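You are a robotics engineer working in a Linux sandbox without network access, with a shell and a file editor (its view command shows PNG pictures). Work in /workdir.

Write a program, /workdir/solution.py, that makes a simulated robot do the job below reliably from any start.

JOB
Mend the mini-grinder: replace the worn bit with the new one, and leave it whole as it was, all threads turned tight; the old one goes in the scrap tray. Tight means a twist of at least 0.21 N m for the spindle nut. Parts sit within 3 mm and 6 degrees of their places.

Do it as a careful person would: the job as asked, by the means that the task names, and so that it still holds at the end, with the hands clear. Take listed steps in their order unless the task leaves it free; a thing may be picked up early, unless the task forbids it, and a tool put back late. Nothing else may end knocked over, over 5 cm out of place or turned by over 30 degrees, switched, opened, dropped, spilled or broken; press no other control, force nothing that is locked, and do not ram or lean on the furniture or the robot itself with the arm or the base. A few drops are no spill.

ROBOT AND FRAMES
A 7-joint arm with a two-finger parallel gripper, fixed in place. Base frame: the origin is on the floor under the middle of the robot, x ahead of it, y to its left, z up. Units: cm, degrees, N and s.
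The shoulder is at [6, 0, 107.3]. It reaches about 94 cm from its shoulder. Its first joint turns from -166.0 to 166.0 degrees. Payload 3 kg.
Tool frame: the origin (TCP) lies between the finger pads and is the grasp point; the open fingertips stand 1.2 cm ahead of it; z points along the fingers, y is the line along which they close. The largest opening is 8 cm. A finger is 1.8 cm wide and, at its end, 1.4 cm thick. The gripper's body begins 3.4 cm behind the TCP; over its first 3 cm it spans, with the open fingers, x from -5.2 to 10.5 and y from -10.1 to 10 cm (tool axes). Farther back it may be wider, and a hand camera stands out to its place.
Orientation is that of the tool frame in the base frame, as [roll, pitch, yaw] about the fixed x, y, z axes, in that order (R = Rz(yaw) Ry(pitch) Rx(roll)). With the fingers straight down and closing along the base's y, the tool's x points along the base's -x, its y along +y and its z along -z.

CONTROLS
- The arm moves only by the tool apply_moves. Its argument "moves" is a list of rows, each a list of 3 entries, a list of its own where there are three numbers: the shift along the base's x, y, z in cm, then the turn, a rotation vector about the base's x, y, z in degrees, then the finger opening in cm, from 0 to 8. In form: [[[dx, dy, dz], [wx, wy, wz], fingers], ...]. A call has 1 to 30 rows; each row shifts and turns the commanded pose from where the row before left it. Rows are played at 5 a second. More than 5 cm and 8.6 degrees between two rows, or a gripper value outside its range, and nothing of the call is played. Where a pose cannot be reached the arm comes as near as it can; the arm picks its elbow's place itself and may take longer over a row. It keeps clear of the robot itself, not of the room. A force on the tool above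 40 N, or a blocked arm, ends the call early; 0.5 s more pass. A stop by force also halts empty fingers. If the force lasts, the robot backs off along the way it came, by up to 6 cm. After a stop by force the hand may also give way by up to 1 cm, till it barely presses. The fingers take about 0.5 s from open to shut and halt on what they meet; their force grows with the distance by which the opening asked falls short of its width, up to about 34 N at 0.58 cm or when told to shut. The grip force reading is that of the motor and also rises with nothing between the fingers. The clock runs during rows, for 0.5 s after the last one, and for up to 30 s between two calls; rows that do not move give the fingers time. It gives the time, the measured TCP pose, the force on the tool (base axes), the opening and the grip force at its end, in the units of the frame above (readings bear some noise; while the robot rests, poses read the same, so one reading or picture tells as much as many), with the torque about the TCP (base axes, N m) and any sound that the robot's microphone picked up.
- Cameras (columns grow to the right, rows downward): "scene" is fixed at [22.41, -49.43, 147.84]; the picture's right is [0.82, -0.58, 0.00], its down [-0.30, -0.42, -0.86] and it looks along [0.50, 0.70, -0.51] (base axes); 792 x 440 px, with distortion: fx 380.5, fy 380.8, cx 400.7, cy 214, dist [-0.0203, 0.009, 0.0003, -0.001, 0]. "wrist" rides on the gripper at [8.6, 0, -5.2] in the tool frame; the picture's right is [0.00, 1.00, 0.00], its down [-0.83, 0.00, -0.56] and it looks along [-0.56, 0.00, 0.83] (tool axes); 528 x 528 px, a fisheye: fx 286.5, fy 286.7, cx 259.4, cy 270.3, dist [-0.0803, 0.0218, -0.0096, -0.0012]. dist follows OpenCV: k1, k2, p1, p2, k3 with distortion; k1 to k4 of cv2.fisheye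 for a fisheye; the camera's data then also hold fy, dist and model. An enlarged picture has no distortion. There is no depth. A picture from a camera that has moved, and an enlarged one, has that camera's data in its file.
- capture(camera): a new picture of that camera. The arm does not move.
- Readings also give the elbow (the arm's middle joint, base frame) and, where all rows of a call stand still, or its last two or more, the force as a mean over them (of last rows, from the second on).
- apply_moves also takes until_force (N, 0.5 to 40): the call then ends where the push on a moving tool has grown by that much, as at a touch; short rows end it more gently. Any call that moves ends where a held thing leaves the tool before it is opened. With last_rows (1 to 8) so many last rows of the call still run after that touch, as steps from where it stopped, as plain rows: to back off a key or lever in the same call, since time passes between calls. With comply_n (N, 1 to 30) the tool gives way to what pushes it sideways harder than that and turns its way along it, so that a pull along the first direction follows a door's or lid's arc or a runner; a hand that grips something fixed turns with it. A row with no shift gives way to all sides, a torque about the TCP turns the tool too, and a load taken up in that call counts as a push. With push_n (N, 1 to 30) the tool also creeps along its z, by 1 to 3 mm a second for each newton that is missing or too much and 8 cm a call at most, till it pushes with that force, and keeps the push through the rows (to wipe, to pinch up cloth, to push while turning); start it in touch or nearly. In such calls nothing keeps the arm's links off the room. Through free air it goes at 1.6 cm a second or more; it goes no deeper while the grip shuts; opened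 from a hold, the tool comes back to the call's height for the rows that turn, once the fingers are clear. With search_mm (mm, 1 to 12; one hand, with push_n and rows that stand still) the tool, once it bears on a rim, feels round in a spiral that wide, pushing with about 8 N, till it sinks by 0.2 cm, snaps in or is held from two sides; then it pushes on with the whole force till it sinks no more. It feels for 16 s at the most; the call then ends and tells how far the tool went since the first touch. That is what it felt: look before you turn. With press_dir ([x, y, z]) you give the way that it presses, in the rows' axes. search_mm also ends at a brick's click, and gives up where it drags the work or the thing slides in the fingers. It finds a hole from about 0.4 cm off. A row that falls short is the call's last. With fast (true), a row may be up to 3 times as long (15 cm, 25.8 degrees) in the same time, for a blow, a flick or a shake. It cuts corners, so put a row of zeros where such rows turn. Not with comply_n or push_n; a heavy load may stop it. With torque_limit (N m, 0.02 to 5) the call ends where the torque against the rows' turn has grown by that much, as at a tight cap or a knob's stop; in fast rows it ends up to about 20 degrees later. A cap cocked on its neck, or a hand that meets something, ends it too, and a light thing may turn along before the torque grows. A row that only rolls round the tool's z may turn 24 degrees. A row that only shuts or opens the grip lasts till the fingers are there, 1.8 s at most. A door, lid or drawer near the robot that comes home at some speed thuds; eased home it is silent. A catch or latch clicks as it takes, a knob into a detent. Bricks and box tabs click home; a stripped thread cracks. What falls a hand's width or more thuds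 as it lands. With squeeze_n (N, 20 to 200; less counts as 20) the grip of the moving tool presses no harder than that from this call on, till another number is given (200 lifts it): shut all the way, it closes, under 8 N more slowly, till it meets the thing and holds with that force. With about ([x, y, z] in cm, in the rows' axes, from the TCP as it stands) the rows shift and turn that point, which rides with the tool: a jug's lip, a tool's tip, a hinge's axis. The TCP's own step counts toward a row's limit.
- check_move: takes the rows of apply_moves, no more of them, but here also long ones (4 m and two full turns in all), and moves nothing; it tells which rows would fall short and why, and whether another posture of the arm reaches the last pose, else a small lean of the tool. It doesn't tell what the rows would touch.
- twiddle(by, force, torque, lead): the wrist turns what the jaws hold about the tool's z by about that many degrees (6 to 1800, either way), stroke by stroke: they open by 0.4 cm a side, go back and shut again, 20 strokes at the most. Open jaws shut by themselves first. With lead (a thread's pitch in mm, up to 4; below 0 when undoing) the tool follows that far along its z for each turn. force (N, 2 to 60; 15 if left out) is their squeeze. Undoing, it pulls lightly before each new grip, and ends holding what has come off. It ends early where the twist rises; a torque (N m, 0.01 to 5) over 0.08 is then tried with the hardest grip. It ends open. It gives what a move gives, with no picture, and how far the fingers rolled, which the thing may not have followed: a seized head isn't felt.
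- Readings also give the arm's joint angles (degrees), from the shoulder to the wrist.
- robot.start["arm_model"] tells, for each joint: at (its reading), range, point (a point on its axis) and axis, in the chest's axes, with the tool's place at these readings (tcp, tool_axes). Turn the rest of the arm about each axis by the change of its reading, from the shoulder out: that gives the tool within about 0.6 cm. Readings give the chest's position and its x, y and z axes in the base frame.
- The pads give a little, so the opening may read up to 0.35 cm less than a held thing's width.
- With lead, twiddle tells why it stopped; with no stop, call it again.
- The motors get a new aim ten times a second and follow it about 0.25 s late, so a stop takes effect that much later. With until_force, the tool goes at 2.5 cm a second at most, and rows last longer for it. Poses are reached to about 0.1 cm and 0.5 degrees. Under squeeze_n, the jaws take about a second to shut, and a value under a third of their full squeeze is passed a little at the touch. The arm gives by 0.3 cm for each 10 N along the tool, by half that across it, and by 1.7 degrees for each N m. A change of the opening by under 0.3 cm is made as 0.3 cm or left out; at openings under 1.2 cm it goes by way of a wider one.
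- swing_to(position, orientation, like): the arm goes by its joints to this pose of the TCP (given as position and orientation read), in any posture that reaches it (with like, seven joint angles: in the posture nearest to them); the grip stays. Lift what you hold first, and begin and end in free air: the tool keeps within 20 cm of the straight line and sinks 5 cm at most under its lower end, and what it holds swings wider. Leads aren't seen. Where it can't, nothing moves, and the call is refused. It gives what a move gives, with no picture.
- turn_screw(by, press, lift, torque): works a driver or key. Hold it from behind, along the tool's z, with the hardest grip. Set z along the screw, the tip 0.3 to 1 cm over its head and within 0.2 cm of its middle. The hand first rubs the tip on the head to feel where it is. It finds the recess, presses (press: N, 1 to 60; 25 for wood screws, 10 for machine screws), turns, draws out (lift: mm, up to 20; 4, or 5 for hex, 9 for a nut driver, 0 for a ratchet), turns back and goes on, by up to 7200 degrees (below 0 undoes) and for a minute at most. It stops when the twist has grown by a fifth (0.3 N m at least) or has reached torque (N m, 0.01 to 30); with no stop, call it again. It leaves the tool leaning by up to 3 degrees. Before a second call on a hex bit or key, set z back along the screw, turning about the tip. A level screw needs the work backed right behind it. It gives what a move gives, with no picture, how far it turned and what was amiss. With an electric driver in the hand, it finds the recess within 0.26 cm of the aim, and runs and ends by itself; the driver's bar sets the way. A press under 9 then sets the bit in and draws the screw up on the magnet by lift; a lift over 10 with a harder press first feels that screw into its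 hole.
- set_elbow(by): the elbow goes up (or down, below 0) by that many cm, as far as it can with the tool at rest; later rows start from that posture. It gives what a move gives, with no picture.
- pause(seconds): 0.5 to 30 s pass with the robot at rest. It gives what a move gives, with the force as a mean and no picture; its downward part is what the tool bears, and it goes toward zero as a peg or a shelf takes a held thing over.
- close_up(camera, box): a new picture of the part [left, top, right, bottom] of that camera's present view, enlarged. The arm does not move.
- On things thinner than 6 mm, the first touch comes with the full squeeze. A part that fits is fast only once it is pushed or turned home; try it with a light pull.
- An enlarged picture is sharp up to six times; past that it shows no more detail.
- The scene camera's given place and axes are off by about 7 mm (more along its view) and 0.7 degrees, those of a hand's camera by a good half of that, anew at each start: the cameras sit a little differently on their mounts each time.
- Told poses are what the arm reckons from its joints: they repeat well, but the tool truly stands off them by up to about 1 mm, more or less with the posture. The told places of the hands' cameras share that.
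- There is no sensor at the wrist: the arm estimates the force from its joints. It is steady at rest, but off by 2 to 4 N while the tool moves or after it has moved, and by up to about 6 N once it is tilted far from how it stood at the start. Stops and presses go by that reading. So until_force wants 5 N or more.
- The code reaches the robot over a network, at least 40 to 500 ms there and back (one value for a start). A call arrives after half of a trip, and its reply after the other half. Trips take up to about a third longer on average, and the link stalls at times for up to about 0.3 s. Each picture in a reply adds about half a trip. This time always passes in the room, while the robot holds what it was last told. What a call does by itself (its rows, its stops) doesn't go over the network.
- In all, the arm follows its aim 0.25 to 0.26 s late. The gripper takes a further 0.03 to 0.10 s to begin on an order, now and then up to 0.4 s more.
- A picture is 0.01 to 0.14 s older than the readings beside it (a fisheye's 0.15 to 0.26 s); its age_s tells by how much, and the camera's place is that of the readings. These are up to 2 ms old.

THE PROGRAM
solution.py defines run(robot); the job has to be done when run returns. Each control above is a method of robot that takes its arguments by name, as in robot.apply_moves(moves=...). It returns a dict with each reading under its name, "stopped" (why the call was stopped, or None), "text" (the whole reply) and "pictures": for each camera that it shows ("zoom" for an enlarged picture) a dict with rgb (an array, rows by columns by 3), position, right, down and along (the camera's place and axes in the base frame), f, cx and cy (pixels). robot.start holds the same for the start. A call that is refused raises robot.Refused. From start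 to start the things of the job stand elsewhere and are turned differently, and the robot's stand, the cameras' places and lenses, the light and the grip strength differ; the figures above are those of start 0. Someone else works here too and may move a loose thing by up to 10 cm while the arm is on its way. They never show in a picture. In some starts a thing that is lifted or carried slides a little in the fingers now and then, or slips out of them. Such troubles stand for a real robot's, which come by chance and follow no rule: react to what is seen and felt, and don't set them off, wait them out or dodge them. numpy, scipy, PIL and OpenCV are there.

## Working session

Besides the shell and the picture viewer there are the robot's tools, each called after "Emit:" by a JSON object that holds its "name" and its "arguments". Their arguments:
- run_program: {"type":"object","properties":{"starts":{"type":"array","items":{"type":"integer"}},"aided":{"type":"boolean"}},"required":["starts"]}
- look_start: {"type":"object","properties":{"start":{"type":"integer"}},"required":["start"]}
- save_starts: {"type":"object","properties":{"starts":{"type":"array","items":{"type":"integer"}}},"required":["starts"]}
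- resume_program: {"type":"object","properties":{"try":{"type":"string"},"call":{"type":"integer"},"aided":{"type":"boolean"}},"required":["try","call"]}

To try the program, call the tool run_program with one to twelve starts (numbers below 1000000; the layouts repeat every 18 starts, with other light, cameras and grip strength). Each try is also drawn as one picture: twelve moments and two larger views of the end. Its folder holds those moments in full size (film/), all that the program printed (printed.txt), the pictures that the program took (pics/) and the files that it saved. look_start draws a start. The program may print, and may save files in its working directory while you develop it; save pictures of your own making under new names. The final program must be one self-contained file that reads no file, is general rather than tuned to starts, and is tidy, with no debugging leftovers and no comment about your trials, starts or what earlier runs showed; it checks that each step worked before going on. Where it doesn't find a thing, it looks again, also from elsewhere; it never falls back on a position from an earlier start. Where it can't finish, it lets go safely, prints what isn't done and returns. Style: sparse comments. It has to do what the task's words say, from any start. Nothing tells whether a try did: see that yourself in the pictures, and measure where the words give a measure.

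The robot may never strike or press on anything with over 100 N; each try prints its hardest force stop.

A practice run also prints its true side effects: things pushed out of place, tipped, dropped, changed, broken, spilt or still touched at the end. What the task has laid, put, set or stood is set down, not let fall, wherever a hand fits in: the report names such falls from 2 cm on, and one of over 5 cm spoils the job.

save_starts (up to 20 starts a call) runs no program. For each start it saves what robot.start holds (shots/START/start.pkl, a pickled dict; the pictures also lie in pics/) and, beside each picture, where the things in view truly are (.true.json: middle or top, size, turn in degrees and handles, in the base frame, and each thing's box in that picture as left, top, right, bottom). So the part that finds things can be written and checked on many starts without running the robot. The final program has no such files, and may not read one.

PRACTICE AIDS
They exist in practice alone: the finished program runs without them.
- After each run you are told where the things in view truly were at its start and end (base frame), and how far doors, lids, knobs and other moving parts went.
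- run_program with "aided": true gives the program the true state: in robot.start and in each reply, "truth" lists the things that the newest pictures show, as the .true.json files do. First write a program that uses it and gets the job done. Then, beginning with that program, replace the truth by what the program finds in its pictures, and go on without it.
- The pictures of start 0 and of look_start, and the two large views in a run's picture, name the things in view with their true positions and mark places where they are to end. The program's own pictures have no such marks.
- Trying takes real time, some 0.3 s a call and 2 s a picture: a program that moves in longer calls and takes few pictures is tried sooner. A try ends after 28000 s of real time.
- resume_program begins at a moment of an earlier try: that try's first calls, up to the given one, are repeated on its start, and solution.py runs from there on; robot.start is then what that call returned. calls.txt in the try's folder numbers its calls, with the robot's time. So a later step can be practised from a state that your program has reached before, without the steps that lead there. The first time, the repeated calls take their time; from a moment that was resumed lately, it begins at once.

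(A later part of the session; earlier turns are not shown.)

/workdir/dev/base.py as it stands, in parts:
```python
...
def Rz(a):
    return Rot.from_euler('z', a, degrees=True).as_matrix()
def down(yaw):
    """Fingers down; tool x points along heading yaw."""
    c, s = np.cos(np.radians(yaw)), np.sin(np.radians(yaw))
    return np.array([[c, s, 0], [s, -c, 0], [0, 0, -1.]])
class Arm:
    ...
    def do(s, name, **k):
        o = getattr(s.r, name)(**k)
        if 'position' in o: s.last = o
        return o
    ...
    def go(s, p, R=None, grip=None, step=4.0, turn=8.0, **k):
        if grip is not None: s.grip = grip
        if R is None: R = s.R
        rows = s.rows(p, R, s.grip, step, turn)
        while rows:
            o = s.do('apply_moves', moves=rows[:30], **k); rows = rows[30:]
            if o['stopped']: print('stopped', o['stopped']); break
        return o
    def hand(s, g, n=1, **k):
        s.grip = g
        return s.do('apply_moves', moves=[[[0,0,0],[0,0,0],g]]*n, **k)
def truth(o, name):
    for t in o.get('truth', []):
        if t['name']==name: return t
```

Emit:
{"name": "run_program", "arguments": {"starts": [0], "aided": true}}

```text
start 0: the program ran to its end; ended at 14 s after 12 calls; force stops 0; side effects: none; picture: runs/002_start0/film.png
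truly, at the start (base frame, cm): mini-grinder middle [49.7, 46.2, 78.8], turned -66.0 degrees; new bit middle [66.5, 35.7, 74.2], turned 137.0 degrees; splash hood middle [52.6, 47.5, 83.9], turned -66.0 degrees; spindle nut middle [51.9, 47.2, 84.1], turned -66.0 degrees; worn bit middle [51.9, 47.2, 82.1], turned -66.0 degrees; mini scrap top [36.5, 64.6, 73.4], turned -57.0 degrees; scrap tray middle [36.5, 64.6, 74.4], turned -57.0 degrees
truly, at the end (base frame, cm): mini-grinder middle [49.7, 46.2, 78.8], turned -66.0 degrees; new bit middle [66.5, 35.7, 74.2], turned 137.0 degrees; splash hood middle [52.6, 47.5, 83.9], turned -66.0 degrees; spindle nut middle [51.9, 47.2, 84.1], turned -66.0 degrees; worn bit middle [51.9, 47.2, 82.1], turned -66.0 degrees; mini scrap top [36.5, 64.6, 73.4], turned -57.0 degrees; grinder leaflet middle [66.9, 69.4, 86.3], turned -33.0 degrees; scrap tray middle [36.5, 64.6, 74.4], turned -57.0 degrees; spares board middle [65.0, 21.1, 74.0], turned -56.0 degrees
12]
orientation: [180.0, -0.1, -155.7]
contact_force: [1.9, -1.3, 1.1]
ft_torque: [0.09, 0.18, 0.05]
width: 8.0
gripper_force: 0.0
joint angles: [60.6, 8.1, -12.5, 113.0, 2.0, 59.2, 22.9]
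elbow: [13.59, 10.01, 137.5]
joints allow a turn about the tool's z of: [100.0, -230.0]
chest position: [0.02, 0.03, 107.31]
chest axes: [[1.0, 0.0, 0.0], [0.0, 1.0, 0.0], [0.0, 0.0, 1.0]] dict_keys([])
clock: 4.7
position: [47.26, 45.27, 102.14]
orientation: [179.7, 35.1, -156.3]
contact_force: [0.9, -1.1, 2.5]
ft_torque: [-0.09, 0.19, -0.1]
width: 8.0
gripper_force: 0.0
joint angles: [64.0, 5.6, -18.0, 129.8, -43.0, 16.2, 61.5]
elbow: [13.11, 8.7, 138.0]
joints allow a turn about the tool's z of: [60.0, -270.0]
chest position: [0.02, 0.02, 107.31]
chest axes: [[1.0, 0.0, 0.0], [0.0, 1.0, 0.0], [0.0, 0.0, 1.0]]
clock: 6.3
position: [43.72, 43.49, 90.09]
orientation: [-179.9, 24.9, -156.2]
contact_force: [1.7, -0.5, 4.1]
ft_torque: [0.14, 0.3, 0.13]
width: 8.0
gripper_force: 0.0
joint angles: [66.2, 15.6, -19.3, 134.7, -33.9, 9.3, 57.4]
elbow: [14.89, 13.49, 135.62]
joints allow a turn about the tool's z of: [140.0, -280.0]
chest position: [0.02, 0.03, 107.31]
chest axes: [[1.0, 0.0, 0.0], [0.0, 1.0, -0.0001], [0.0, 0.0001, 1.0]]
clock: 7.9
position: [47.24, 45.22, 96.06]
orientation: [180.0, 0.4, -155.7]
contact_force: [1.6, -0.9, 1.4]
ft_torque: [0.07, 0.13, 0.03]
width: 8.0
gripper_force: 0.1
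joint angles: [48.6, 17.7, -1.0, 112.1, 0.3, 49.9, 23.2]
elbow: [17.59, 13.01, 134.91]
joints allow a turn about the tool's z of: [100.0, -240.0]
chest position: [0.02, 0.03, 107.31]
chest axes: [[1.0, 0.0, 0.0], [0.0, 1.0, -0.0001], [0.0, 0.0001, 1.0]]
clock: 10.9
position: [51.95, 47.26, 93.07]
orientation: [179.6, -0.2, -66.0]
contact_force: [0.0, 0.1, 1.5]
ft_torque: [0.07, -0.12, 0.05]
width: 8.0
gripper_force: 0.0
joint angles: [34.8, 28.6, 12.4, 100.5, -7.5, 52.2, -63.6]
elbow: [23.2, 14.1, 131.18]
joints allow a turn about the tool's z of: [210.0, -170.0]
chest position: [0.02, 0.02, 107.31]
chest axes: [[1.0, 0.0, 0.0], [0.0, 1.0, 0.0], [0.0, 0.0, 1.0]]
clock: 14.1
position: [51.96, 47.14, 93.05]
orientation: [-179.6, 0.0, 13.8]
contact_force: [1.1, -0.3, 0.9]
ft_torque: [0.13, 0.26, -0.11]
width: 8.0
gripper_force: 0.1
joint angles: [23.5, 30.0, 25.1, 101.1, -15.2, 52.0, -138.7]
elbow: [25.0, 12.08, 130.89]
joints allow a turn about the tool's z of: [290.0, -90.0]
chest position: [0.03, 0.02, 107.31]
chest axes: [[1.0, 0.0, -0.0001], [0.0, 1.0, 0.0], [0.0001, 0.0, 1.0]]
```

```bash
cd /workdir; ls -R runs/002_start0; head -c 2500 runs/002_start0/printed.txt; cat runs/002_start0/calls.txt
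```

```text
runs/002_start0:
calls.txt
film
film.png
pics
printed.txt
solution.py

runs/002_start0/film:
00_0s.png
01_0s.png
02_6s.png
03_6s.png
04_6s.png
05_6s.png
06_14s.png
07_14s.png
08_14s.png
09_14s.png
10_14s.png
11_14s.png

runs/002_start0/pics:
000_scene.json
000_scene.png
000_wrist.json
000_wrist.png
001_zoom.json
001_zoom.png
003_zoom.json
003_zoom.png
005_zoom.json
005_zoom.png
008_zoom.json
008_zoom.png
011_zoom.json
011_zoom.png
014_zoom.json
014_zoom.png
[{'name': 'mini-grinder', 'centre': [49.7, 46.2, 78.8], 'size': [16.4, 17.8, 11.5], 'yaw': -66.0, 'tilt': 0, 'foot_top_z': [73.0, 84.5]}, {'name': 'new bit', 'centre': [66.5, 35.7, 74.2], 'size': [2.5, 2.5, 2.5], 'yaw': 137.0, 'tilt': 0, 'foot_top_z': [73.0, 75.5]}, {'name': 'splash hood', 'centre': [52.6, 47.5, 83.9], 'size': [10.1, 5.1, 6.7], 'yaw': -66.0, 'tilt': 0, 'foot_top_z': [80.6, 87.3]}, {'name': 'spindle nut', 'centre': [51.9, 47.2, 84.1], 'size': [2.8, 2.8, 1.4], 'yaw': -66.0, 'tilt': 0, 'foot_top_z': [83.4, 84.8]}, {'name': 'worn bit', 'centre': [51.9, 47.2, 82.1], 'size': [2.5, 2.5, 2.5], 'yaw': -66.0, 'tilt': 0, 'foot_top_z': [80.9, 83.4]}, {'name': 'mini scrap', 'top': [36.5, 64.6, 73.4], 'size': [11.4, 9.4], 'yaw': -57.0}, {'name': 'scrap tray', 'centre': [36.5, 64.6, 74.4], 'size': [12.0, 10.0, 2.8], 'yaw': -57.0, 'tilt': 0, 'foot_top_z': [73.0, 75.8]}]
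dict_keys(['stopped', 'text', '3.99 times; it has an f, cx and cy of its own', 'truth', 'pictures']) 3.99 times; it has an f, cx and cy of its own {'position': array([ 22.41, -49.43, 147.84]), 'right': array([ 0.8158, -0.5784,  0.    ]), 'down': array([-0.2973, -0.4194, -0.8578]), 'along': array([ 0.4961,  0.6997, -0.5141]), 'f': 1520.0, 'cx': 779.3, 'cy': 316.6, 'age_s': 0.119, 'rgb': (441, 792, 3)}
clock: 3.0
position: [44.63, 43.9, 104.12]
orientation: [180.0, -0.1, -155.7]
contact_force: [1.9, -1.3, 1.1]
ft_torque: [0.09, 0.18, 0.05]
width: 8.0
gripper_force: 0.0
joint angles: [60.6, 8.1, -12.5, 113.0, 2.0, 59.2, 22.9]
elbow: [13.59, 10.01, 137.5]
joints allow a turn about the tool's z of: [100.0, -230.0]
chest position: [0.02, 0.03, 107.31]
chest axes: [[1.0, 0.0, 0.0], [0.0, 1.0, 0.0], [0.0, 0.0, 1.0]] dict_keys([])
clock: 4.7
position: [47.26, 45.27, 102.14]
orientation: [179.7, 35.1, -156.3]
contact_force: [0.9, -1.1, 2.5]
ft_torque: [-0.09, 0.19, -0.1]
width: 8.0
gripper_force: 0.0
joint angles: [64.0, 5.6, -18.0, 129.8, -43.0, 16.2, 61.5]
elbow: [13.11, 8.7, 138.0]
joints allow a turn about the tool's z of: [60.0, -270.0]
chest position: [0.02, 0.02, 107.31]
chest axes: [[1.0, 0.0, 0.0], [0.0, 1.0, 0.0], [0.0, 0.0, 1.0]]
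clock: 6.3
position: [43.72, 43.49, 90.09]
orientation: [-179.9, 24.9, -156.2]
contact_force: [1.7, -0.5, 4.1]
ft_torque: [0.14, 0.3, 0.13]
width: 8.0
gripper_force: 0.0
joint angles: [66.2, 15.6, -19.3, 134.7, -33.9, 9.3, 57.4]
elbow: [14.89, 13.49, 135.62]
joints allow a turn about the tool's z of: [140.0, -280.0]
chest position: [0.02, 0.03, 107.31]
chest axes1 0.2 s close_up
2 3.0 s apply_moves
3 3.0 s close_up
4 4.7 s apply_moves
5 4.8 s close_up
6 6.3 s apply_moves
7 6.4 s close_up
8 7.9 s apply_moves
9 10.9 s apply_moves
10 11.1 s close_up
11 14.1 s apply_moves
12 14.2 s close_up
```

```bash
cd /workdir; cat > dev/mont.py <<'EOF'
import sys
from PIL import Image, ImageDraw
out=sys.argv[1]; cols=int(sys.argv[2]); fs=sys.argv[3:]
ims=[Image.open(f).convert('RGB') for f in fs]
w=max(i.width for i in ims); h=max(i.height for i in ims)
rows=(len(ims)+cols-1)//cols
M=Image.new('RGB',(w*cols,h*rows))
for k,i in enumerate(ims):
    ImageDraw.Draw(i).text((3,3),'/'.join(fs[k].split('/')[-3:]),fill=(255,255,0))
    M.paste(i,((k%cols)*w,(k//cols)*h))
if M.width>1700: M=M.resize((1700,int(M.height*1700/M.width)),Image.LANCZOS)
M.save(out)
EOF
python3 dev/mont.py pics/m.png 3 runs/002_start0/pics/0{03,05,08,11,14}_zoom.png; cat runs/002_start0/pics/003_zoom.json
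```

```text
{"position": [36.71, 40.37, 109.36], "right": [-0.4115, 0.9114, -0.0029], "down": [0.7544, 0.3424, 0.56], "along": [0.5114, 0.2282, -0.8285], "f": 353.5, "cx": 262.2, "cy": 37.4, "age_s": 0.239}
```

View /workdir/pics/m.png

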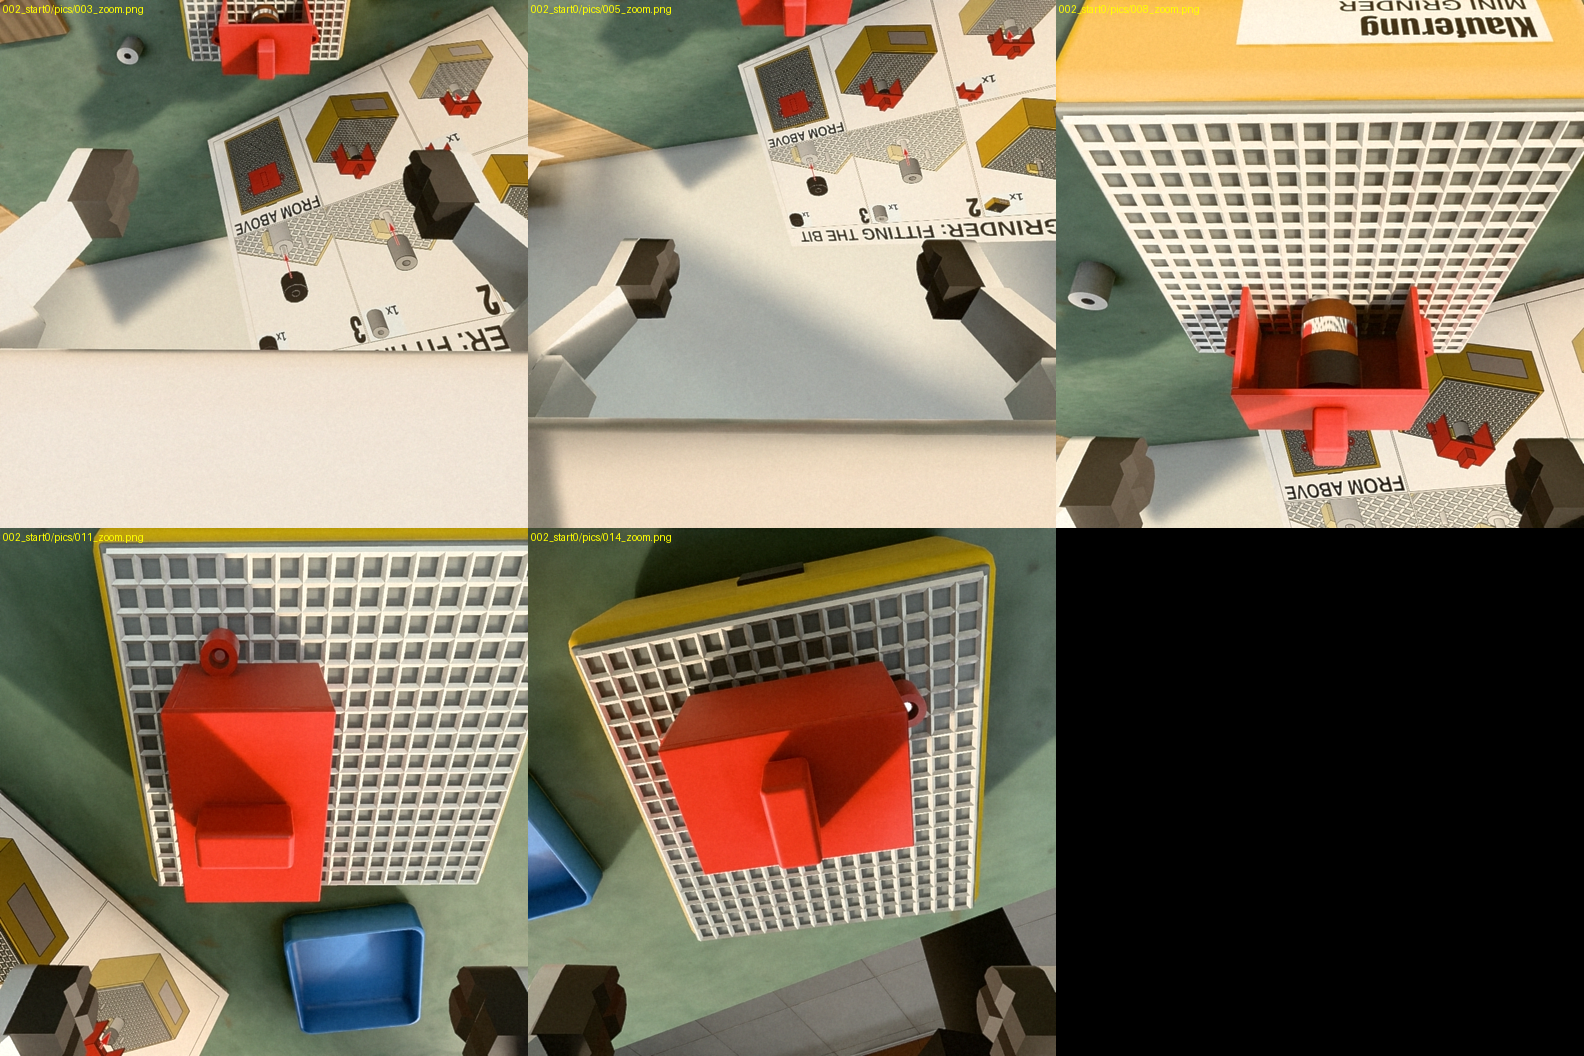

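View /workdir/runs/002_start0/pics/001_zoom.png

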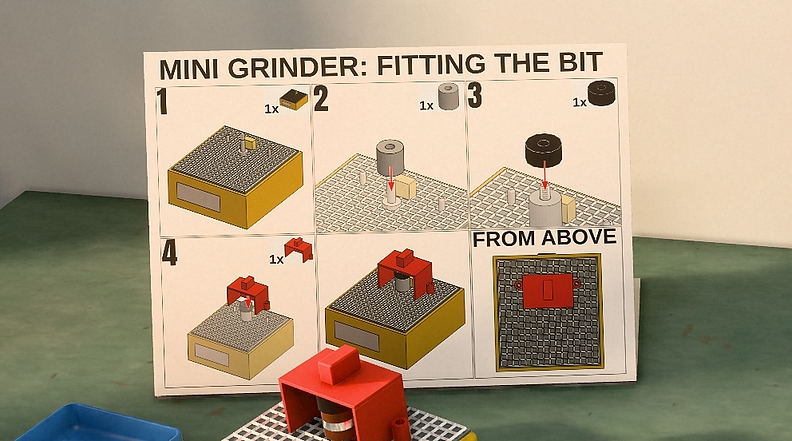

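```bash
cd /workdir/dev && cat > e2.py <<'EOF'
def brief(tag,o):
    print(tag, o['clock'], o['position'], o['orientation'], 'F', o['contact_force'], 'T', o['ft_torque'], 'w', o['width'], o['gripper_force'], o['stopped'])
    extra=[l for l in o['text'].split('\n') if l.split(':')[0] not in ('clock','position','orientation','contact_force','ft_torque','width','gripper_force','joint angles','elbow','chest position','chest axes',"joints allow a turn about the tool's z of")]
    if extra: print('    ',extra)
def tr(o,*names):
    for t in o.get('truth',[]):
        if t['name'] in names: print('   T',t)
def run(robot):
    a = Arm(robot)
    g = truth(robot.start,'mini-grinder'); n = np.array(truth(robot.start,'spindle nut')['centre'])
    yaw = g['yaw']; G = Rz(yaw)
    S = np.array([n[0],n[1],0])
    def P(x,y,z): return S+G@[x,y,0]+[0,0,z]
    o = a.go(P(0,0,100), down(yaw-90)); 
    robot.capture(camera='wrist'); robot.close_up(camera='wrist', box=[0,0,528,528]); robot.close_up(camera='wrist', box=[130,130,390,390])
    for dy in (90,180,0,-90):
        o = a.go(P(0,0,92), down(yaw+dy-90) if dy!=180 else down(yaw+80)) if dy!=-90 else a.go(P(0,0,92), down(yaw-150)); brief('view',o)
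        robot.close_up(camera='wrist', box=[130,110,390,370])
    o = a.go(P(0,0.6,92), down(yaw-90), grip=3.0)
    o = a.go(P(0,0.6,87.2), step=1.5); brief('at handle',o)
    robot.close_up(camera='wrist', box=[160,230,360,430])
    o = a.hand(0); brief('shut',o)
    robot.close_up(camera='wrist', box=[160,230,360,430])
    for k in range(4):
        o = a.go(a.p+[0,0,0.6], step=0.2); brief('lift',o)
    o = a.go(a.p+[0,0,6], step=1); brief('lift',o)
    o=robot.close_up(camera='wrist', box=[110,130,410,430]); tr(o,'splash hood')
    o = a.go(P(-17,-8,95)); brief('side',o)
    o = a.go(P(-17,-8,81)); brief('side',o)
    o = a.go(P(-17,-8,78.5),step=0.3,until_force=6); brief('down',o)
    o=robot.close_up(camera='wrist', box=[110,130,410,430]); tr(o,'splash hood')
    o = a.hand(3); brief('open',o)
    o = a.go(a.p+[0,0,15],grip=3)
    o=robot.close_up(camera='wrist', box=[110,130,410,430]); tr(o,'splash hood')
    for dy in (-90,0,80,-150,-90):
        o = a.go(P(0,0,88), down(yaw+dy),grip=8); brief('view',o)
        robot.close_up(camera='wrist', box=[130,110,390,370])
        robot.close_up(camera='wrist', box=[200,230,320,350])
EOF
cat base.py e2.py > ../solution.py
```

```text
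(no output)
```

Emit:
{"name": "run_program", "arguments": {"starts": [0], "aided": true}}

```text
start 0: the program ran to its end; ended at 50 s after 45 calls; force stops 0; side effects: none; picture: runs/003_start0/film.png
truly, at the start (base frame, cm): mini-grinder middle [49.7, 46.2, 78.8], turned -66.0 degrees; new bit middle [66.5, 35.7, 74.2], turned 137.0 degrees; splash hood middle [52.6, 47.5, 83.9], turned -66.0 degrees; spindle nut middle [51.9, 47.2, 84.1], turned -66.0 degrees; worn bit middle [51.9, 47.2, 82.1], turned -66.0 degrees; mini scrap top [36.5, 64.6, 73.4], turned -57.0 degrees; scrap tray middle [36.5, 64.6, 74.4], turned -57.0 degrees
truly, at the end (base frame, cm): mini-grinder middle [49.7, 46.2, 78.8], turned -66.0 degrees; new bit middle [66.5, 35.7, 74.2], turned 137.0 degrees; splash hood middle [37.5, 58.6, 77.4], turned -69.0 degrees; spindle nut middle [51.9, 47.2, 84.1], turned -66.0 degrees; worn bit middle [51.9, 47.2, 82.1], turned -66.0 degrees; grinder leaflet middle [66.9, 69.4, 86.3], turned -33.0 degrees; scrap tray middle [36.5, 64.6, 74.4], turned -57.0 degrees; spares board middle [65.0, 21.1, 74.0], turned -56.0 degrees
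9.9, -0.3, -156.0] F [0.3, 1.0, -1.5] T [-0.11, 0.09, -0.09] w 1.34 33.5 None
lift 27.3 [52.42, 47.37, 89.54] [-179.9, -0.3, -156.0] F [1.6, 0.6, -1.3] T [-0.07, 0.18, -0.21] w 1.34 33.8 None
lift 29.1 [52.41, 47.34, 95.52] [-179.8, -0.3, -156.0] F [1.2, 0.9, 2.0] T [-0.26, 0.35, 0.01] w 1.34 33.8 None
   T {'name': 'splash hood', 'centre': [52.6, 47.4, 92.4], 'size': [10.1, 5.1, 6.7], 'yaw': -66.0, 'tilt': 0, 'foot_top_z': [89.0, 95.7]}
side 31.1 [37.63, 59.56, 95.02] [-179.9, -0.3, -155.9] F [3.4, 0.2, 1.4] T [0.13, 0.35, 0.16] w 1.34 34.2 None
side 32.5 [37.84, 59.66, 82.03] [180.0, 0.8, -156.1] F [-1.1, -4.6, 19.1] T [0.2, -0.38, 0.14] w 1.34 34.1 None
stopped stopped in row 3: the force on the tool changed by as much as was asked; the commanded pose now lies on the row's line, as far along as the tool got
down 33.7 [37.86, 59.64, 82.0] [180.0, 0.6, -156.1] F [1.6, -1.3, 3.1] T [0.05, -0.02, 0.1] w 1.34 34.1 stopped in row 3: the force on the tool changed by as much as was asked; the commanded pose now lies on the row's line, as far along as the tool got
     ["stopped in row 3: the force on the tool changed by as much as was asked; the commanded pose now lies on the row's line, as far along as the tool got"]
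   T {'name': 'splash hood', 'centre': [38.2, 59.7, 79.0], 'size': [10.1, 5.1, 6.7], 'yaw': -66.0, 'tilt': 4, 'foot_top_z': [75.3, 82.6]}
open 34.9 [37.72, 59.53, 81.92] [179.8, -0.1, -156.0] F [1.1, -0.1, 0.9] T [-0.07, 0.18, 0.05] w 3.05 0.3 None
     ['mean force: [1.08, -0.21, 1.18]']
   T {'name': 'splash hood', 'centre': [37.5, 58.6, 77.4], 'size': [10.1, 5.1, 6.7], 'yaw': -69.0, 'tilt': 33, 'foot_top_z': [72.9, 81.9]}
view 38.5 [51.88, 47.16, 87.98] [-179.8, 0.0, -155.9] F [1.1, 0.0, -0.2] T [0.01, 0.43, 0.16] w 7.93 0.0 None
view 41.9 [51.9, 47.15, 88.01] [179.8, -0.3, -65.8] F [2.1, -1.1, 1.4] T [0.2, 0.39, 0.01] w 7.93 0.2 None
view 44.9 [51.91, 47.31, 88.04] [179.8, 0.3, 13.8] F [0.8, 1.3, 0.0] T [-0.08, 0.12, 0.0] w 7.93 0.0 None
view 49.0 [51.94, 47.12, 88.0] [-179.8, 0.2, 112.5] F [1.8, -0.6, 2.7] T [0.08, 0.33, -0.02] w 7.93 0.1 None
     ['out of reach, approached as far as the arm can: row 14 (row 14: joint 7 at its end (1 is at the shoulder); short by 0.0 cm and 8.0 degrees)']
view 50.1 [51.91, 47.14, 87.99] [-179.7, 0.2, 112.5] F [1.8, -0.6, 2.8] T [0.08, 0.34, -0.02] w 7.93 0.1 None
     ['out of reach, approached as far as the arm can: row 1 (row 1: joint 7 at its end (1 is at the shoulder); short by 0.0 cm and 8.0 degrees)']
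```

```bash
cd /workdir; ls runs/003_start0/pics/*.png | tr '\n' ' '; head -c 2000 runs/003_start0/printed.txt; cd runs/003_start0/pics; fs=$(ls *_wrist.png *_zoom.png | sort); echo $fs; cd /workdir; python3 dev/mont.py pics/m.png 3 $(ls runs/003_start0/pics/*.png | sed -n '3,11p');  python3 dev/mont.py pics/m2.png 3 $(ls runs/003_start0/pics/*.png | sed -n '12,20p')
```

```text
runs/003_start0/pics/000_scene.png runs/003_start0/pics/000_wrist.png runs/003_start0/pics/002_wrist.png runs/003_start0/pics/003_zoom.png runs/003_start0/pics/004_zoom.png runs/003_start0/pics/007_zoom.png runs/003_start0/pics/009_zoom.png runs/003_start0/pics/012_zoom.png runs/003_start0/pics/014_zoom.png runs/003_start0/pics/018_zoom.png runs/003_start0/pics/020_zoom.png runs/003_start0/pics/027_zoom.png runs/003_start0/pics/032_zoom.png runs/003_start0/pics/036_zoom.png runs/003_start0/pics/038_zoom.png runs/003_start0/pics/039_zoom.png runs/003_start0/pics/042_zoom.png runs/003_start0/pics/043_zoom.png runs/003_start0/pics/045_zoom.png runs/003_start0/pics/046_zoom.png runs/003_start0/pics/049_zoom.png runs/003_start0/pics/050_zoom.png runs/003_start0/pics/052_zoom.png runs/003_start0/pics/053_zoom.png view 6.7 [51.82, 47.27, 92.0] [-179.9, 0.0, -65.7] F [1.2, -1.6, 1.4] T [0.18, 0.08, 0.02] w 8.0 0.0 None
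view 9.5 [51.85, 47.22, 91.94] [179.8, -0.5, 14.0] F [1.4, -1.0, 2.3] T [0.2, 0.42, 0.09] w 8.0 0.0 None
view 14.7 [51.87, 47.19, 91.97] [179.9, 0.4, -156.4] F [0.9, 0.2, -0.2] T [0.01, 0.21, -0.04] w 8.0 0.1 None
view 17.1 [51.85, 47.22, 91.97] [-179.9, 0.2, 144.2] F [0.5, -0.6, 1.8] T [0.15, 0.13, -0.06] w 8.0 0.0 None
at handle 21.0 [52.4, 47.44, 87.15] [-179.9, -0.3, -156.0] F [1.2, 0.5, 0.2] T [0.0, 0.16, 0.04] w 2.97 0.0 None
shut 22.2 [52.39, 47.43, 87.14] [-179.9, -0.3, -156.0] F [1.2, 0.5, 0.1] T [0.01, 0.15, 0.05] w 1.34 33.9 None
     ['mean force: [1.19, 0.55, 0.12]']
lift 23.6 [52.4, 47.42, 87.72] [-179.9, -0.3, -155.9] F [1.4, 0.5, -2.1] T [0.01, 0.2, -0.11] w 1.34 33.6 None
lift 24.8 [52.42, 47.37, 88.33] [-179.9, -0.3, -156.0] F [1.3, 1.2, -2.3] T [-0.18, 0.13, -0.08] w 1.34 33.7 None
lift 26.1 [52.44, 47.37, 88.96] [-179.9, -0.3, -156.0] F [0.3, 1.0, -1.5] T [-0.11, 0.09, -0.09] w 1.34 33.5 None
lift 27.3 [52.42, 47.37, 89.54] [-179.9, -0.3, -156.0] F [1.6, 0.6, -1.3] T [-0.07, 0.18, -0.21] w 1.34 33.8 None
lift 29.1 [52.41, 47.34, 95.52] [-179.8, -0.3, -156.0] F [1.2, 0.9, 2.0] T [-0.26, 0.35, 0.01] w 1.34 33.8 None
   T {'name': 'splash hood', 'centre': [52.6, 47.4, 92.4], 'size': [10.1, 5.1, 6.7], 'yaw': -66.0, 'tilt': 0, 'foot_top_z': [89.0, 95.7]}
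side 31.1 [37.63, 59.56, 95.02] [-179.9, -0.3, -155.9] F [3.4, 0.2, 1.4] T [0.13, 0.35, 0.16] w 1.34 34.2 None
side 32.5 [37.84, 59.66, 82.03] [180.0, 0.8, -156.1] F [-1.1, -4.6, 19.1] T [0.2, -0.38, 0.14] w 1.34 34.1 None
stopped stopped in row 3: the force on the tool changed by as much as was asked; the commanded pose now lies on the row's line, as far along as the tool got
down 33.7 [37.86, 59.64, 82.0] [180.0, 0.6, -156.1] F [1.6, -1.3, 3.1] T [0.05, -0.02, 0.1] w 1.34 34.1 stopped in row 3: the force on the tool changed by as much as was asked; the commanded pose now lies on the row's line, 000_wrist.png 002_wrist.png 003_zoom.png 004_zoom.png 007_zoom.png 009_zoom.png 012_zoom.png 014_zoom.png 018_zoom.png 020_zoom.png 027_zoom.png 032_zoom.png 036_zoom.png 038_zoom.png 039_zoom.png 042_zoom.png 043_zoom.png 045_zoom.png 046_zoom.png 049_zoom.png 050_zoom.png 052_zoom.png 053_zoom.png
```

View /workdir/pics/m.png

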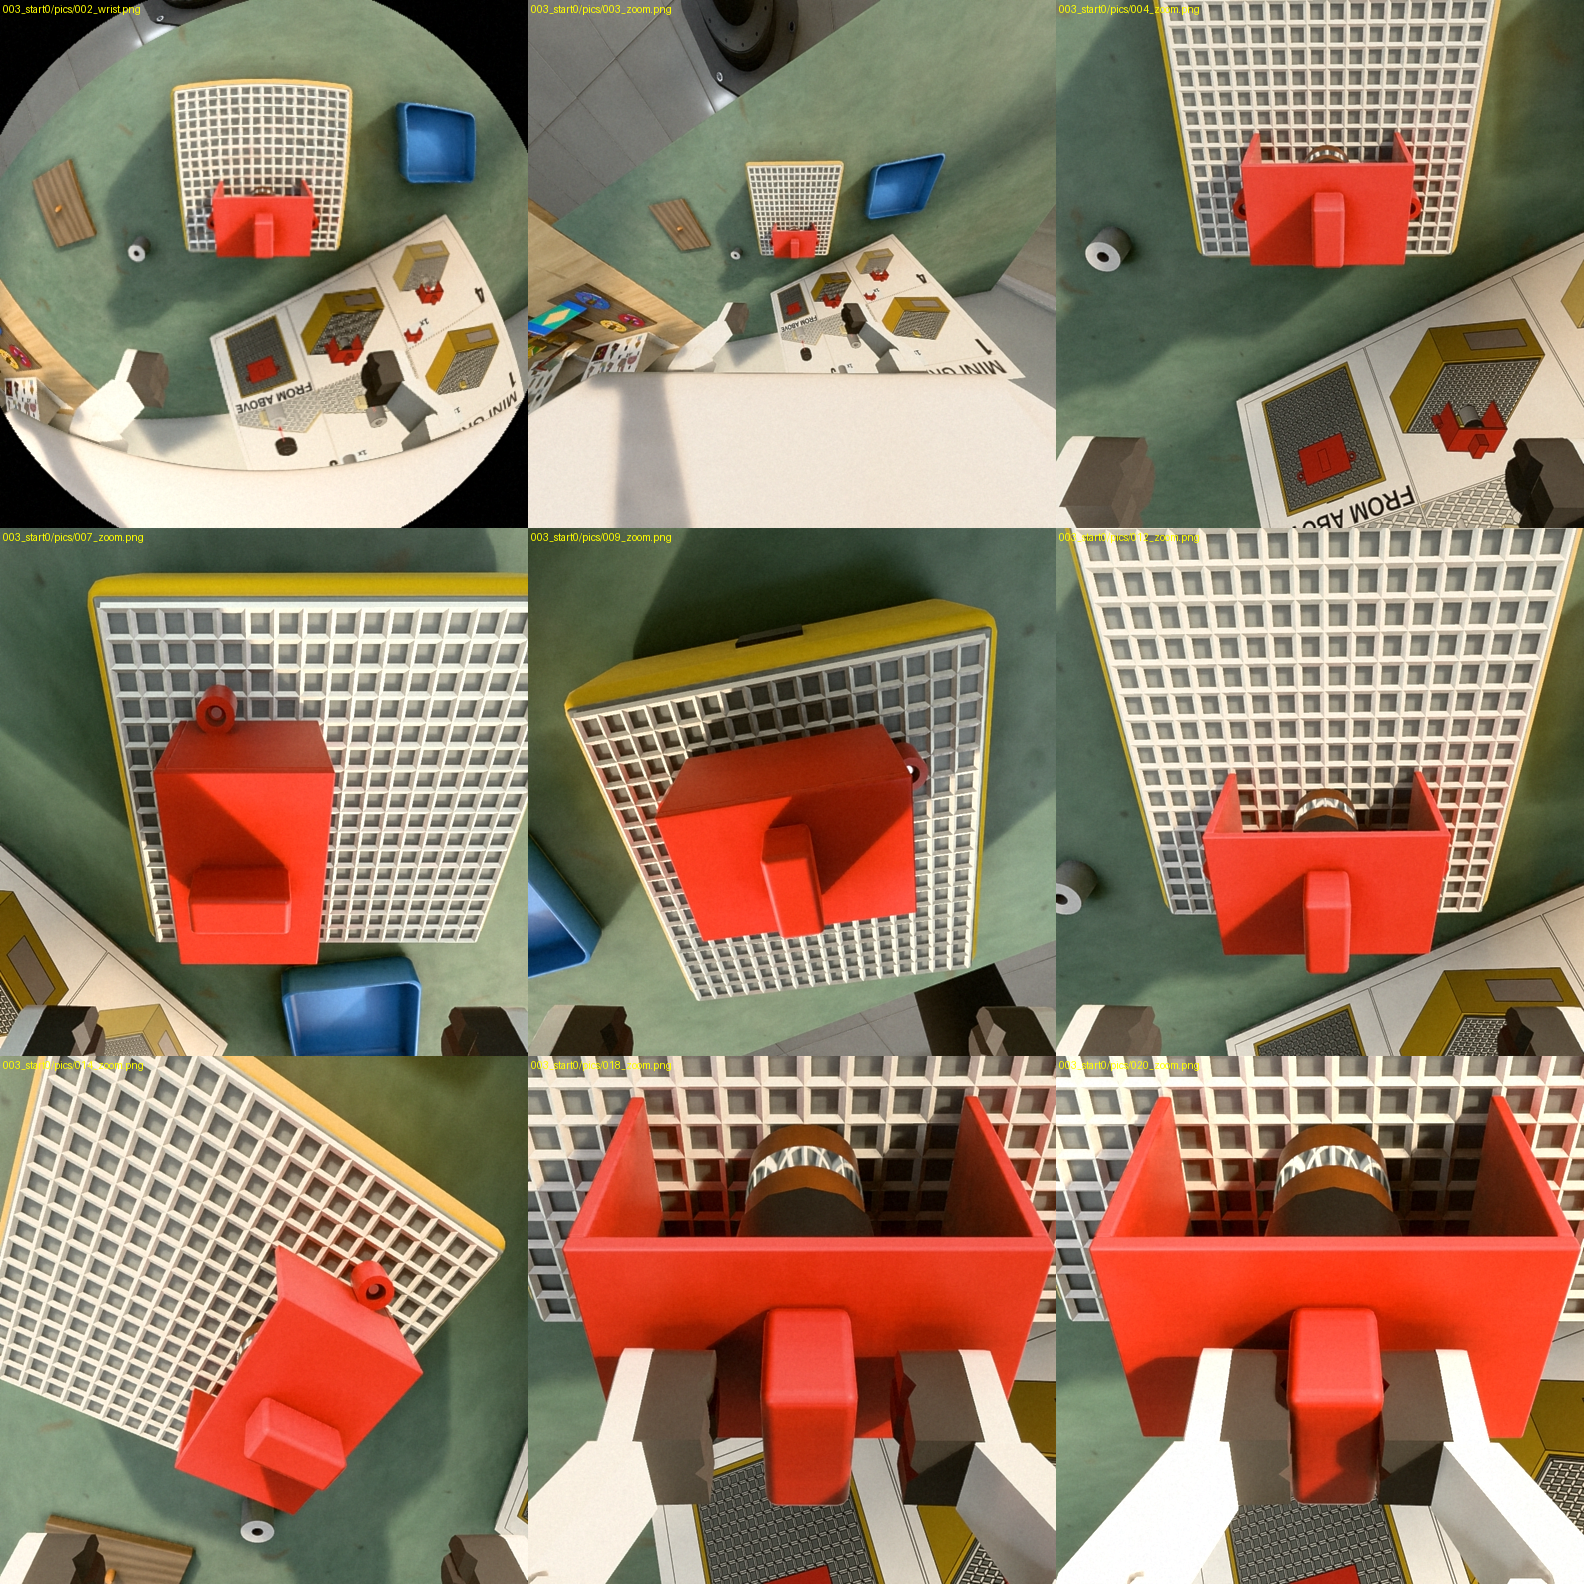

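View /workdir/pics/m2.png

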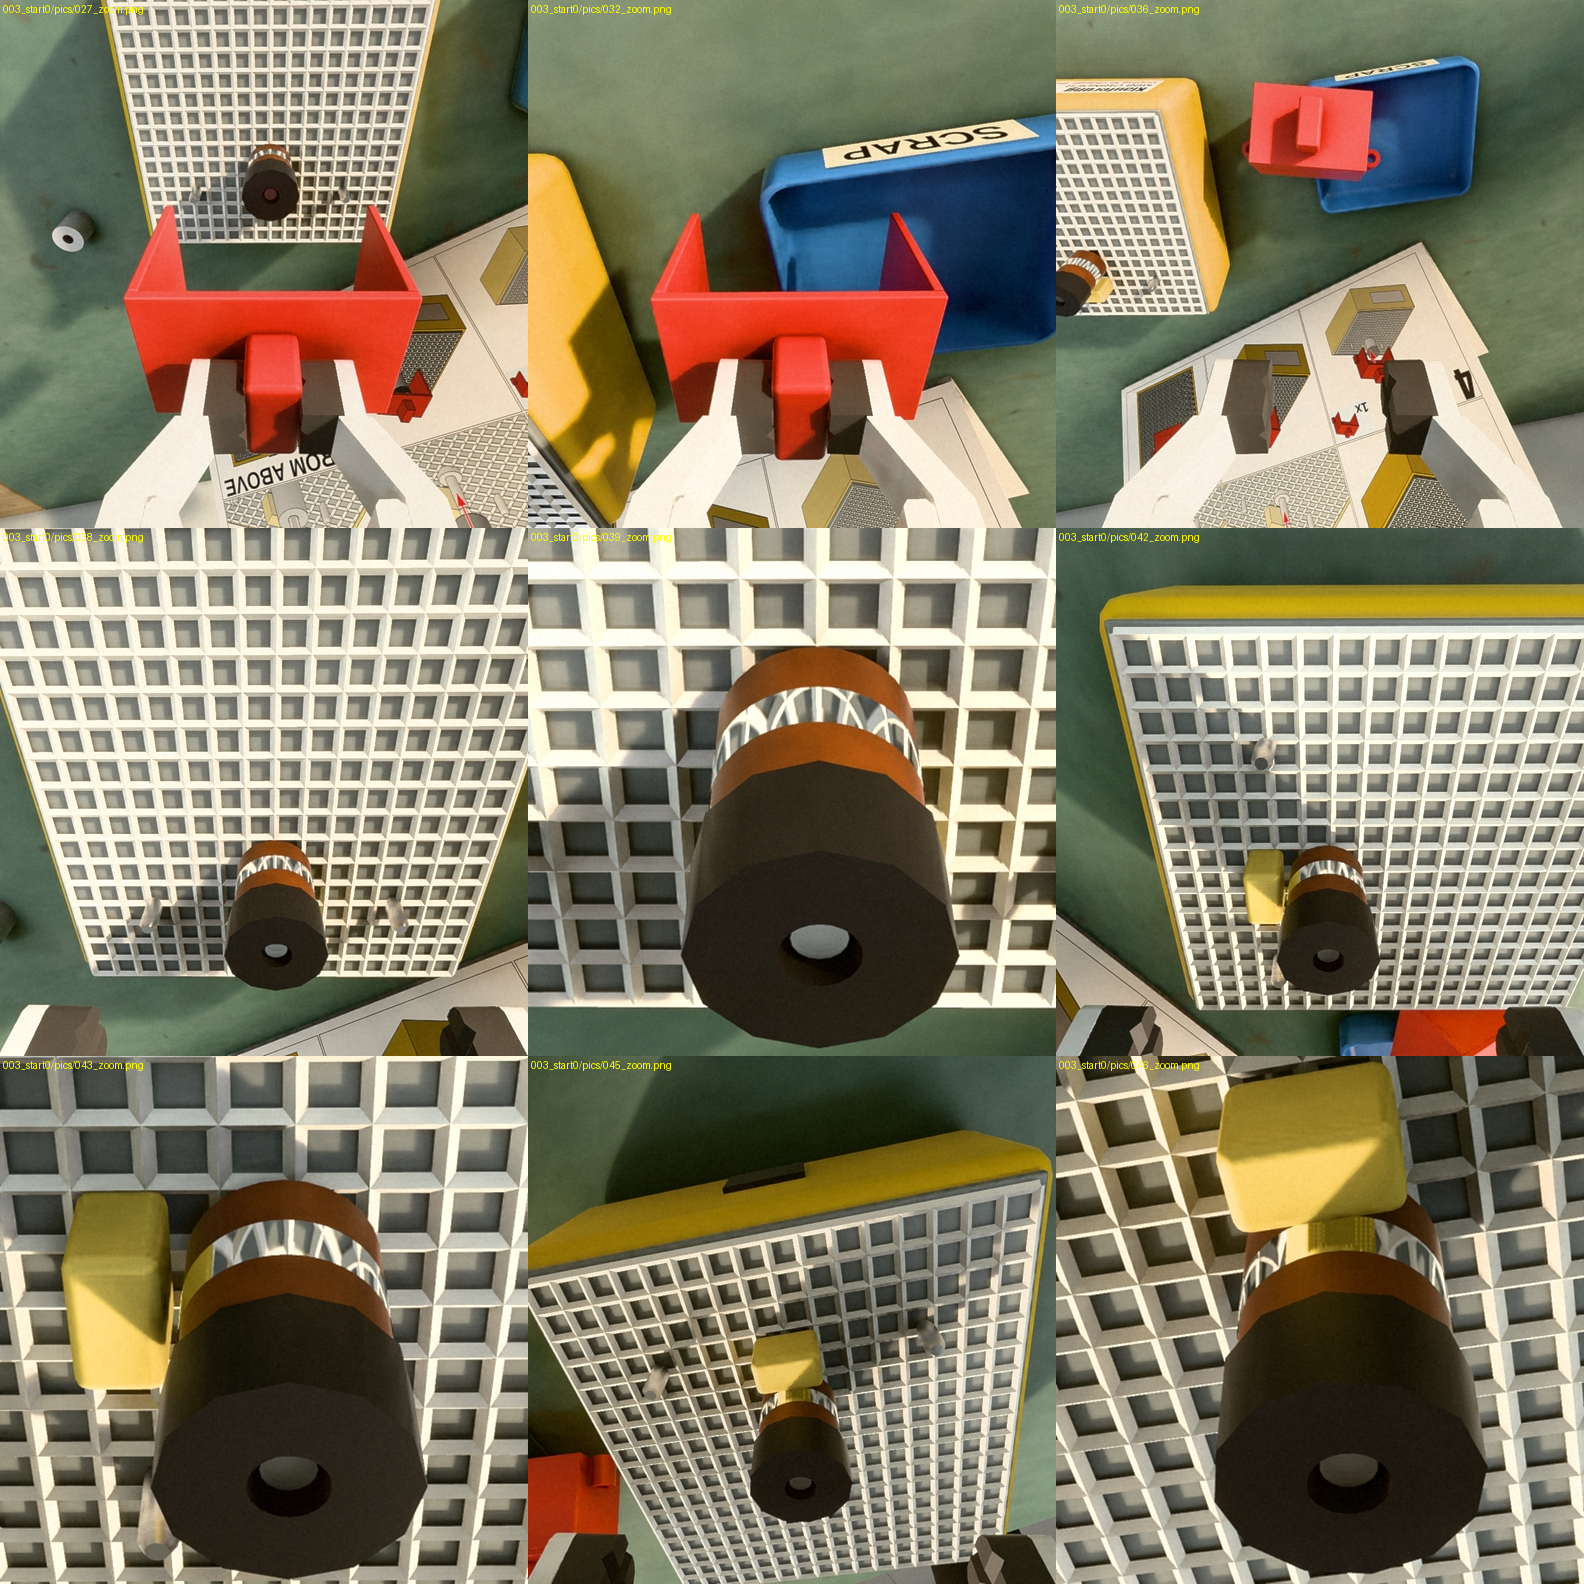

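```bash
cd /workdir/dev && cat >> base.py <<'EOF'
def brief(tag,o):
    print(tag, o['clock'], o['position'], o['orientation'], 'F', o['contact_force'], 'T', o['ft_torque'], 'w', o['width'], o['gripper_force'], 'j7',o['joint angles'][6])
    extra=[l for l in o['text'].split('\n') if l.split(':')[0] not in ('clock','position','orientation','contact_force','ft_torque','width','gripper_force','joint angles','elbow','chest position','chest axes',"joints allow a turn about the tool's z of",'mean force')]
    if extra: print('    ',extra)
def tr(o,*names):
    for t in o.get('truth',[]):
        if t['name'] in names: print('   T',t['name'],t['centre'],t['yaw'],t['tilt'],t['foot_top_z'])
EOF
cat > e3.py <<'EOF'
def run(robot):
    a = Arm(robot)
    g = truth(robot.start,'mini-grinder'); n = np.array(truth(robot.start,'spindle nut')['centre'])
    yaw = g['yaw']; G = Rz(yaw)
    S = np.array([n[0],n[1],0])
    def P(x,y,z): return S+G@[x,y,0]+[0,0,z]
    o = a.go(P(0,0,100), down(yaw-90)); 
    o = a.go(P(0,0.6,92), down(yaw-90), grip=3.0)
    o = a.go(P(0,0.6,87.2), step=1.5)
    o = a.hand(0); brief('shut',o)
    o = a.go(a.p+[0,0,8], step=1)
    o = a.go(P(-17,-20,95))
    o = a.go(P(-17,-20,80.5))
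    o = a.go(P(-17,-20,78.5),step=0.3,until_force=6); brief('down',o)
    o = a.hand(3)
    o = a.go(a.p+[0,0,15],grip=4)
    o=robot.close_up(camera='wrist', box=[110,130,410,430]); tr(o,'splash hood')
    o = a.go(P(0,0,95)); o = a.go(P(0,0,87)); o = a.go(P(0,0,84.8),step=1); brief('at nut',o)
    o=robot.close_up(camera='wrist', box=[180,270,340,430])
    o = a.hand(0); brief('shut',o)
    o=robot.close_up(camera='wrist', box=[180,270,340,430])
    for k in range(6):
        o = a.do('twiddle', by=-720, lead=-1.25, force=25, torque=1.0); brief('tw',o); print(list(o.keys()))
        o=robot.close_up(camera='wrist', box=[180,270,340,430]); tr(o,'spindle nut','worn bit','mini-grinder')
        if a.last['gripper_force']>3: break
EOF
cat base.py e3.py > ../solution.py
```

```text
(no output)
```

Emit:
{"name": "run_program", "arguments": {"starts": [0], "aided": true}}

```text
start 0: the program ran to its end; ended at 214 s after 25 calls; force stops 0; side effects: mini nut is still touched; picture: runs/004_start0/film.png
truly, at the start (base frame, cm): mini-grinder middle [49.7, 46.2, 78.8], turned -66.0 degrees; new bit middle [66.5, 35.7, 74.2], turned 137.0 degrees; splash hood middle [52.6, 47.5, 83.9], turned -66.0 degrees; spindle nut middle [51.9, 47.2, 84.1], turned -66.0 degrees; worn bit middle [51.9, 47.2, 82.1], turned -66.0 degrees; mini scrap top [36.5, 64.6, 73.4], turned -57.0 degrees; scrap tray middle [36.5, 64.6, 74.4], turned -57.0 degrees
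truly, at the end (base frame, cm): mini-grinder middle [49.7, 46.2, 78.8], turned -66.0 degrees; new bit middle [66.5, 35.7, 74.2], turned 137.0 degrees; splash hood middle [26.8, 54.6, 76.3], turned -66.0 degrees; spindle nut middle [51.9, 47.1, 85.4], turned 173.0 degrees; worn bit middle [51.9, 47.2, 82.1], turned -66.0 degrees; mini scrap top [36.5, 64.6, 73.4], turned -57.0 degrees; scrap tray middle [36.5, 64.6, 74.4], turned -57.0 degrees; grinder leaflet middle [66.9, 69.4, 86.3], turned -33.0 degrees; spares board middle [65.0, 21.1, 74.0], turned -56.0 degrees
.4 [51.9, 47.21, 84.77] [179.7, -0.2, -156.0] F [1.6, 1.3, 1.1] T [-0.26, 0.2, 0.06] w 4.04 0.0 j7 15.9
shut 22.6 [51.88, 47.24, 84.79] [179.7, -0.2, -156.0] F [2.0, 2.3, 1.1] T [-0.18, 0.14, 0.03] w 2.71 33.9 j7 15.9
tw 75.0 [51.87, 47.21, 85.17] [179.9, 0.0, 24.6] F [1.6, -1.5, 1.5] T [0.26, 0.16, -0.09] w 4.24 0.1 j7 -140.4
     ['fingers rolled: -720.0', 'strokes: 5']
['stopped', 'text', 'clock', 'position', 'orientation', 'contact_force', 'mean force', 'ft_torque', 'width', 'gripper_force', 'joint angles', 'elbow', 'chest position', 'chest axes', 'fingers rolled', 'strokes', 'truth', 'pictures']
   T mini-grinder [49.7, 46.2, 78.8] -66.0 0 [73.0, 84.5]
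   T spindle nut [51.9, 47.2, 84.3] -65.0 0 [83.6, 85.0]
   T worn bit [51.9, 47.2, 82.1] -66.0 0 [80.9, 83.4]
tw 135.0 [51.84, 47.25, 85.51] [179.3, -0.4, 24.8] F [0.3, 0.6, -0.5] T [0.09, -0.02, 0.08] w 4.24 0.0 j7 -138.1
     ['fingers rolled: -720.0', 'strokes: 5']
['stopped', 'text', 'clock', 'position', 'orientation', 'contact_force', 'mean force', 'ft_torque', 'width', 'gripper_force', 'joint angles', 'elbow', 'chest position', 'chest axes', 'fingers rolled', 'strokes', 'truth', 'pictures']
   T mini-grinder [49.7, 46.2, 78.8] -66.0 0 [73.0, 84.5]
   T spindle nut [51.9, 47.2, 84.6] -66.0 0 [83.9, 85.3]
   T worn bit [51.9, 47.2, 82.1] -66.0 0 [80.9, 83.4]
tw 195.2 [51.88, 47.25, 85.9] [179.6, -0.5, 25.1] F [1.8, 0.4, 0.3] T [0.11, 0.22, 0.12] w 4.24 0.0 j7 -138.1
     ['fingers rolled: -720.0', 'strokes: 5']
['stopped', 'text', 'clock', 'position', 'orientation', 'contact_force', 'mean force', 'ft_torque', 'width', 'gripper_force', 'joint angles', 'elbow', 'chest position', 'chest axes', 'fingers rolled', 'strokes', 'truth', 'pictures']
   T mini-grinder [49.7, 46.2, 78.8] -66.0 0 [73.0, 84.5]
   T spindle nut [51.9, 47.2, 84.8] -67.0 0 [84.1, 85.5]
   T worn bit [51.9, 47.2, 82.1] -66.0 0 [80.9, 83.4]
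tw 213.5 [51.78, 47.15, 86.47] [179.2, 0.0, 85.4] F [0.4, -0.3, 0.3] T [0.02, 0.22, -0.01] w 2.73 20.7 j7 -193.7
     ['fingers rolled: -240.0', 'strokes: 2', 'stopped: it has come off its thread and is still held']
['stopped', 'text', 'clock', 'position', 'orientation', 'contact_force', 'ft_torque', 'width', 'gripper_force', 'joint angles', 'elbow', 'chest position', 'chest axes', 'fingers rolled', 'strokes', 'truth', 'pictures']
   T mini-grinder [49.7, 46.2, 78.8] -66.0 0 [73.0, 84.5]
   T spindle nut [51.9, 47.1, 85.4] 173.0 2 [84.6, 86.1]
   T worn bit [51.9, 47.2, 82.1] -66.0 0 [80.9, 83.4]
```

```bash
cd /workdir; cat runs/004_start0/calls.txt | tail -16
```

```text
10 16.8 s apply_moves
11 16.9 s close_up
12 19.0 s apply_moves
13 20.2 s apply_moves
14 21.4 s apply_moves
15 21.5 s close_up
16 22.6 s apply_moves
17 22.7 s close_up
18 75.0 s twiddle
19 75.2 s close_up
20 135.0 s twiddle
21 135.2 s close_up
22 195.2 s twiddle
23 195.4 s close_up
24 213.5 s twiddle
25 213.6 s close_up
```

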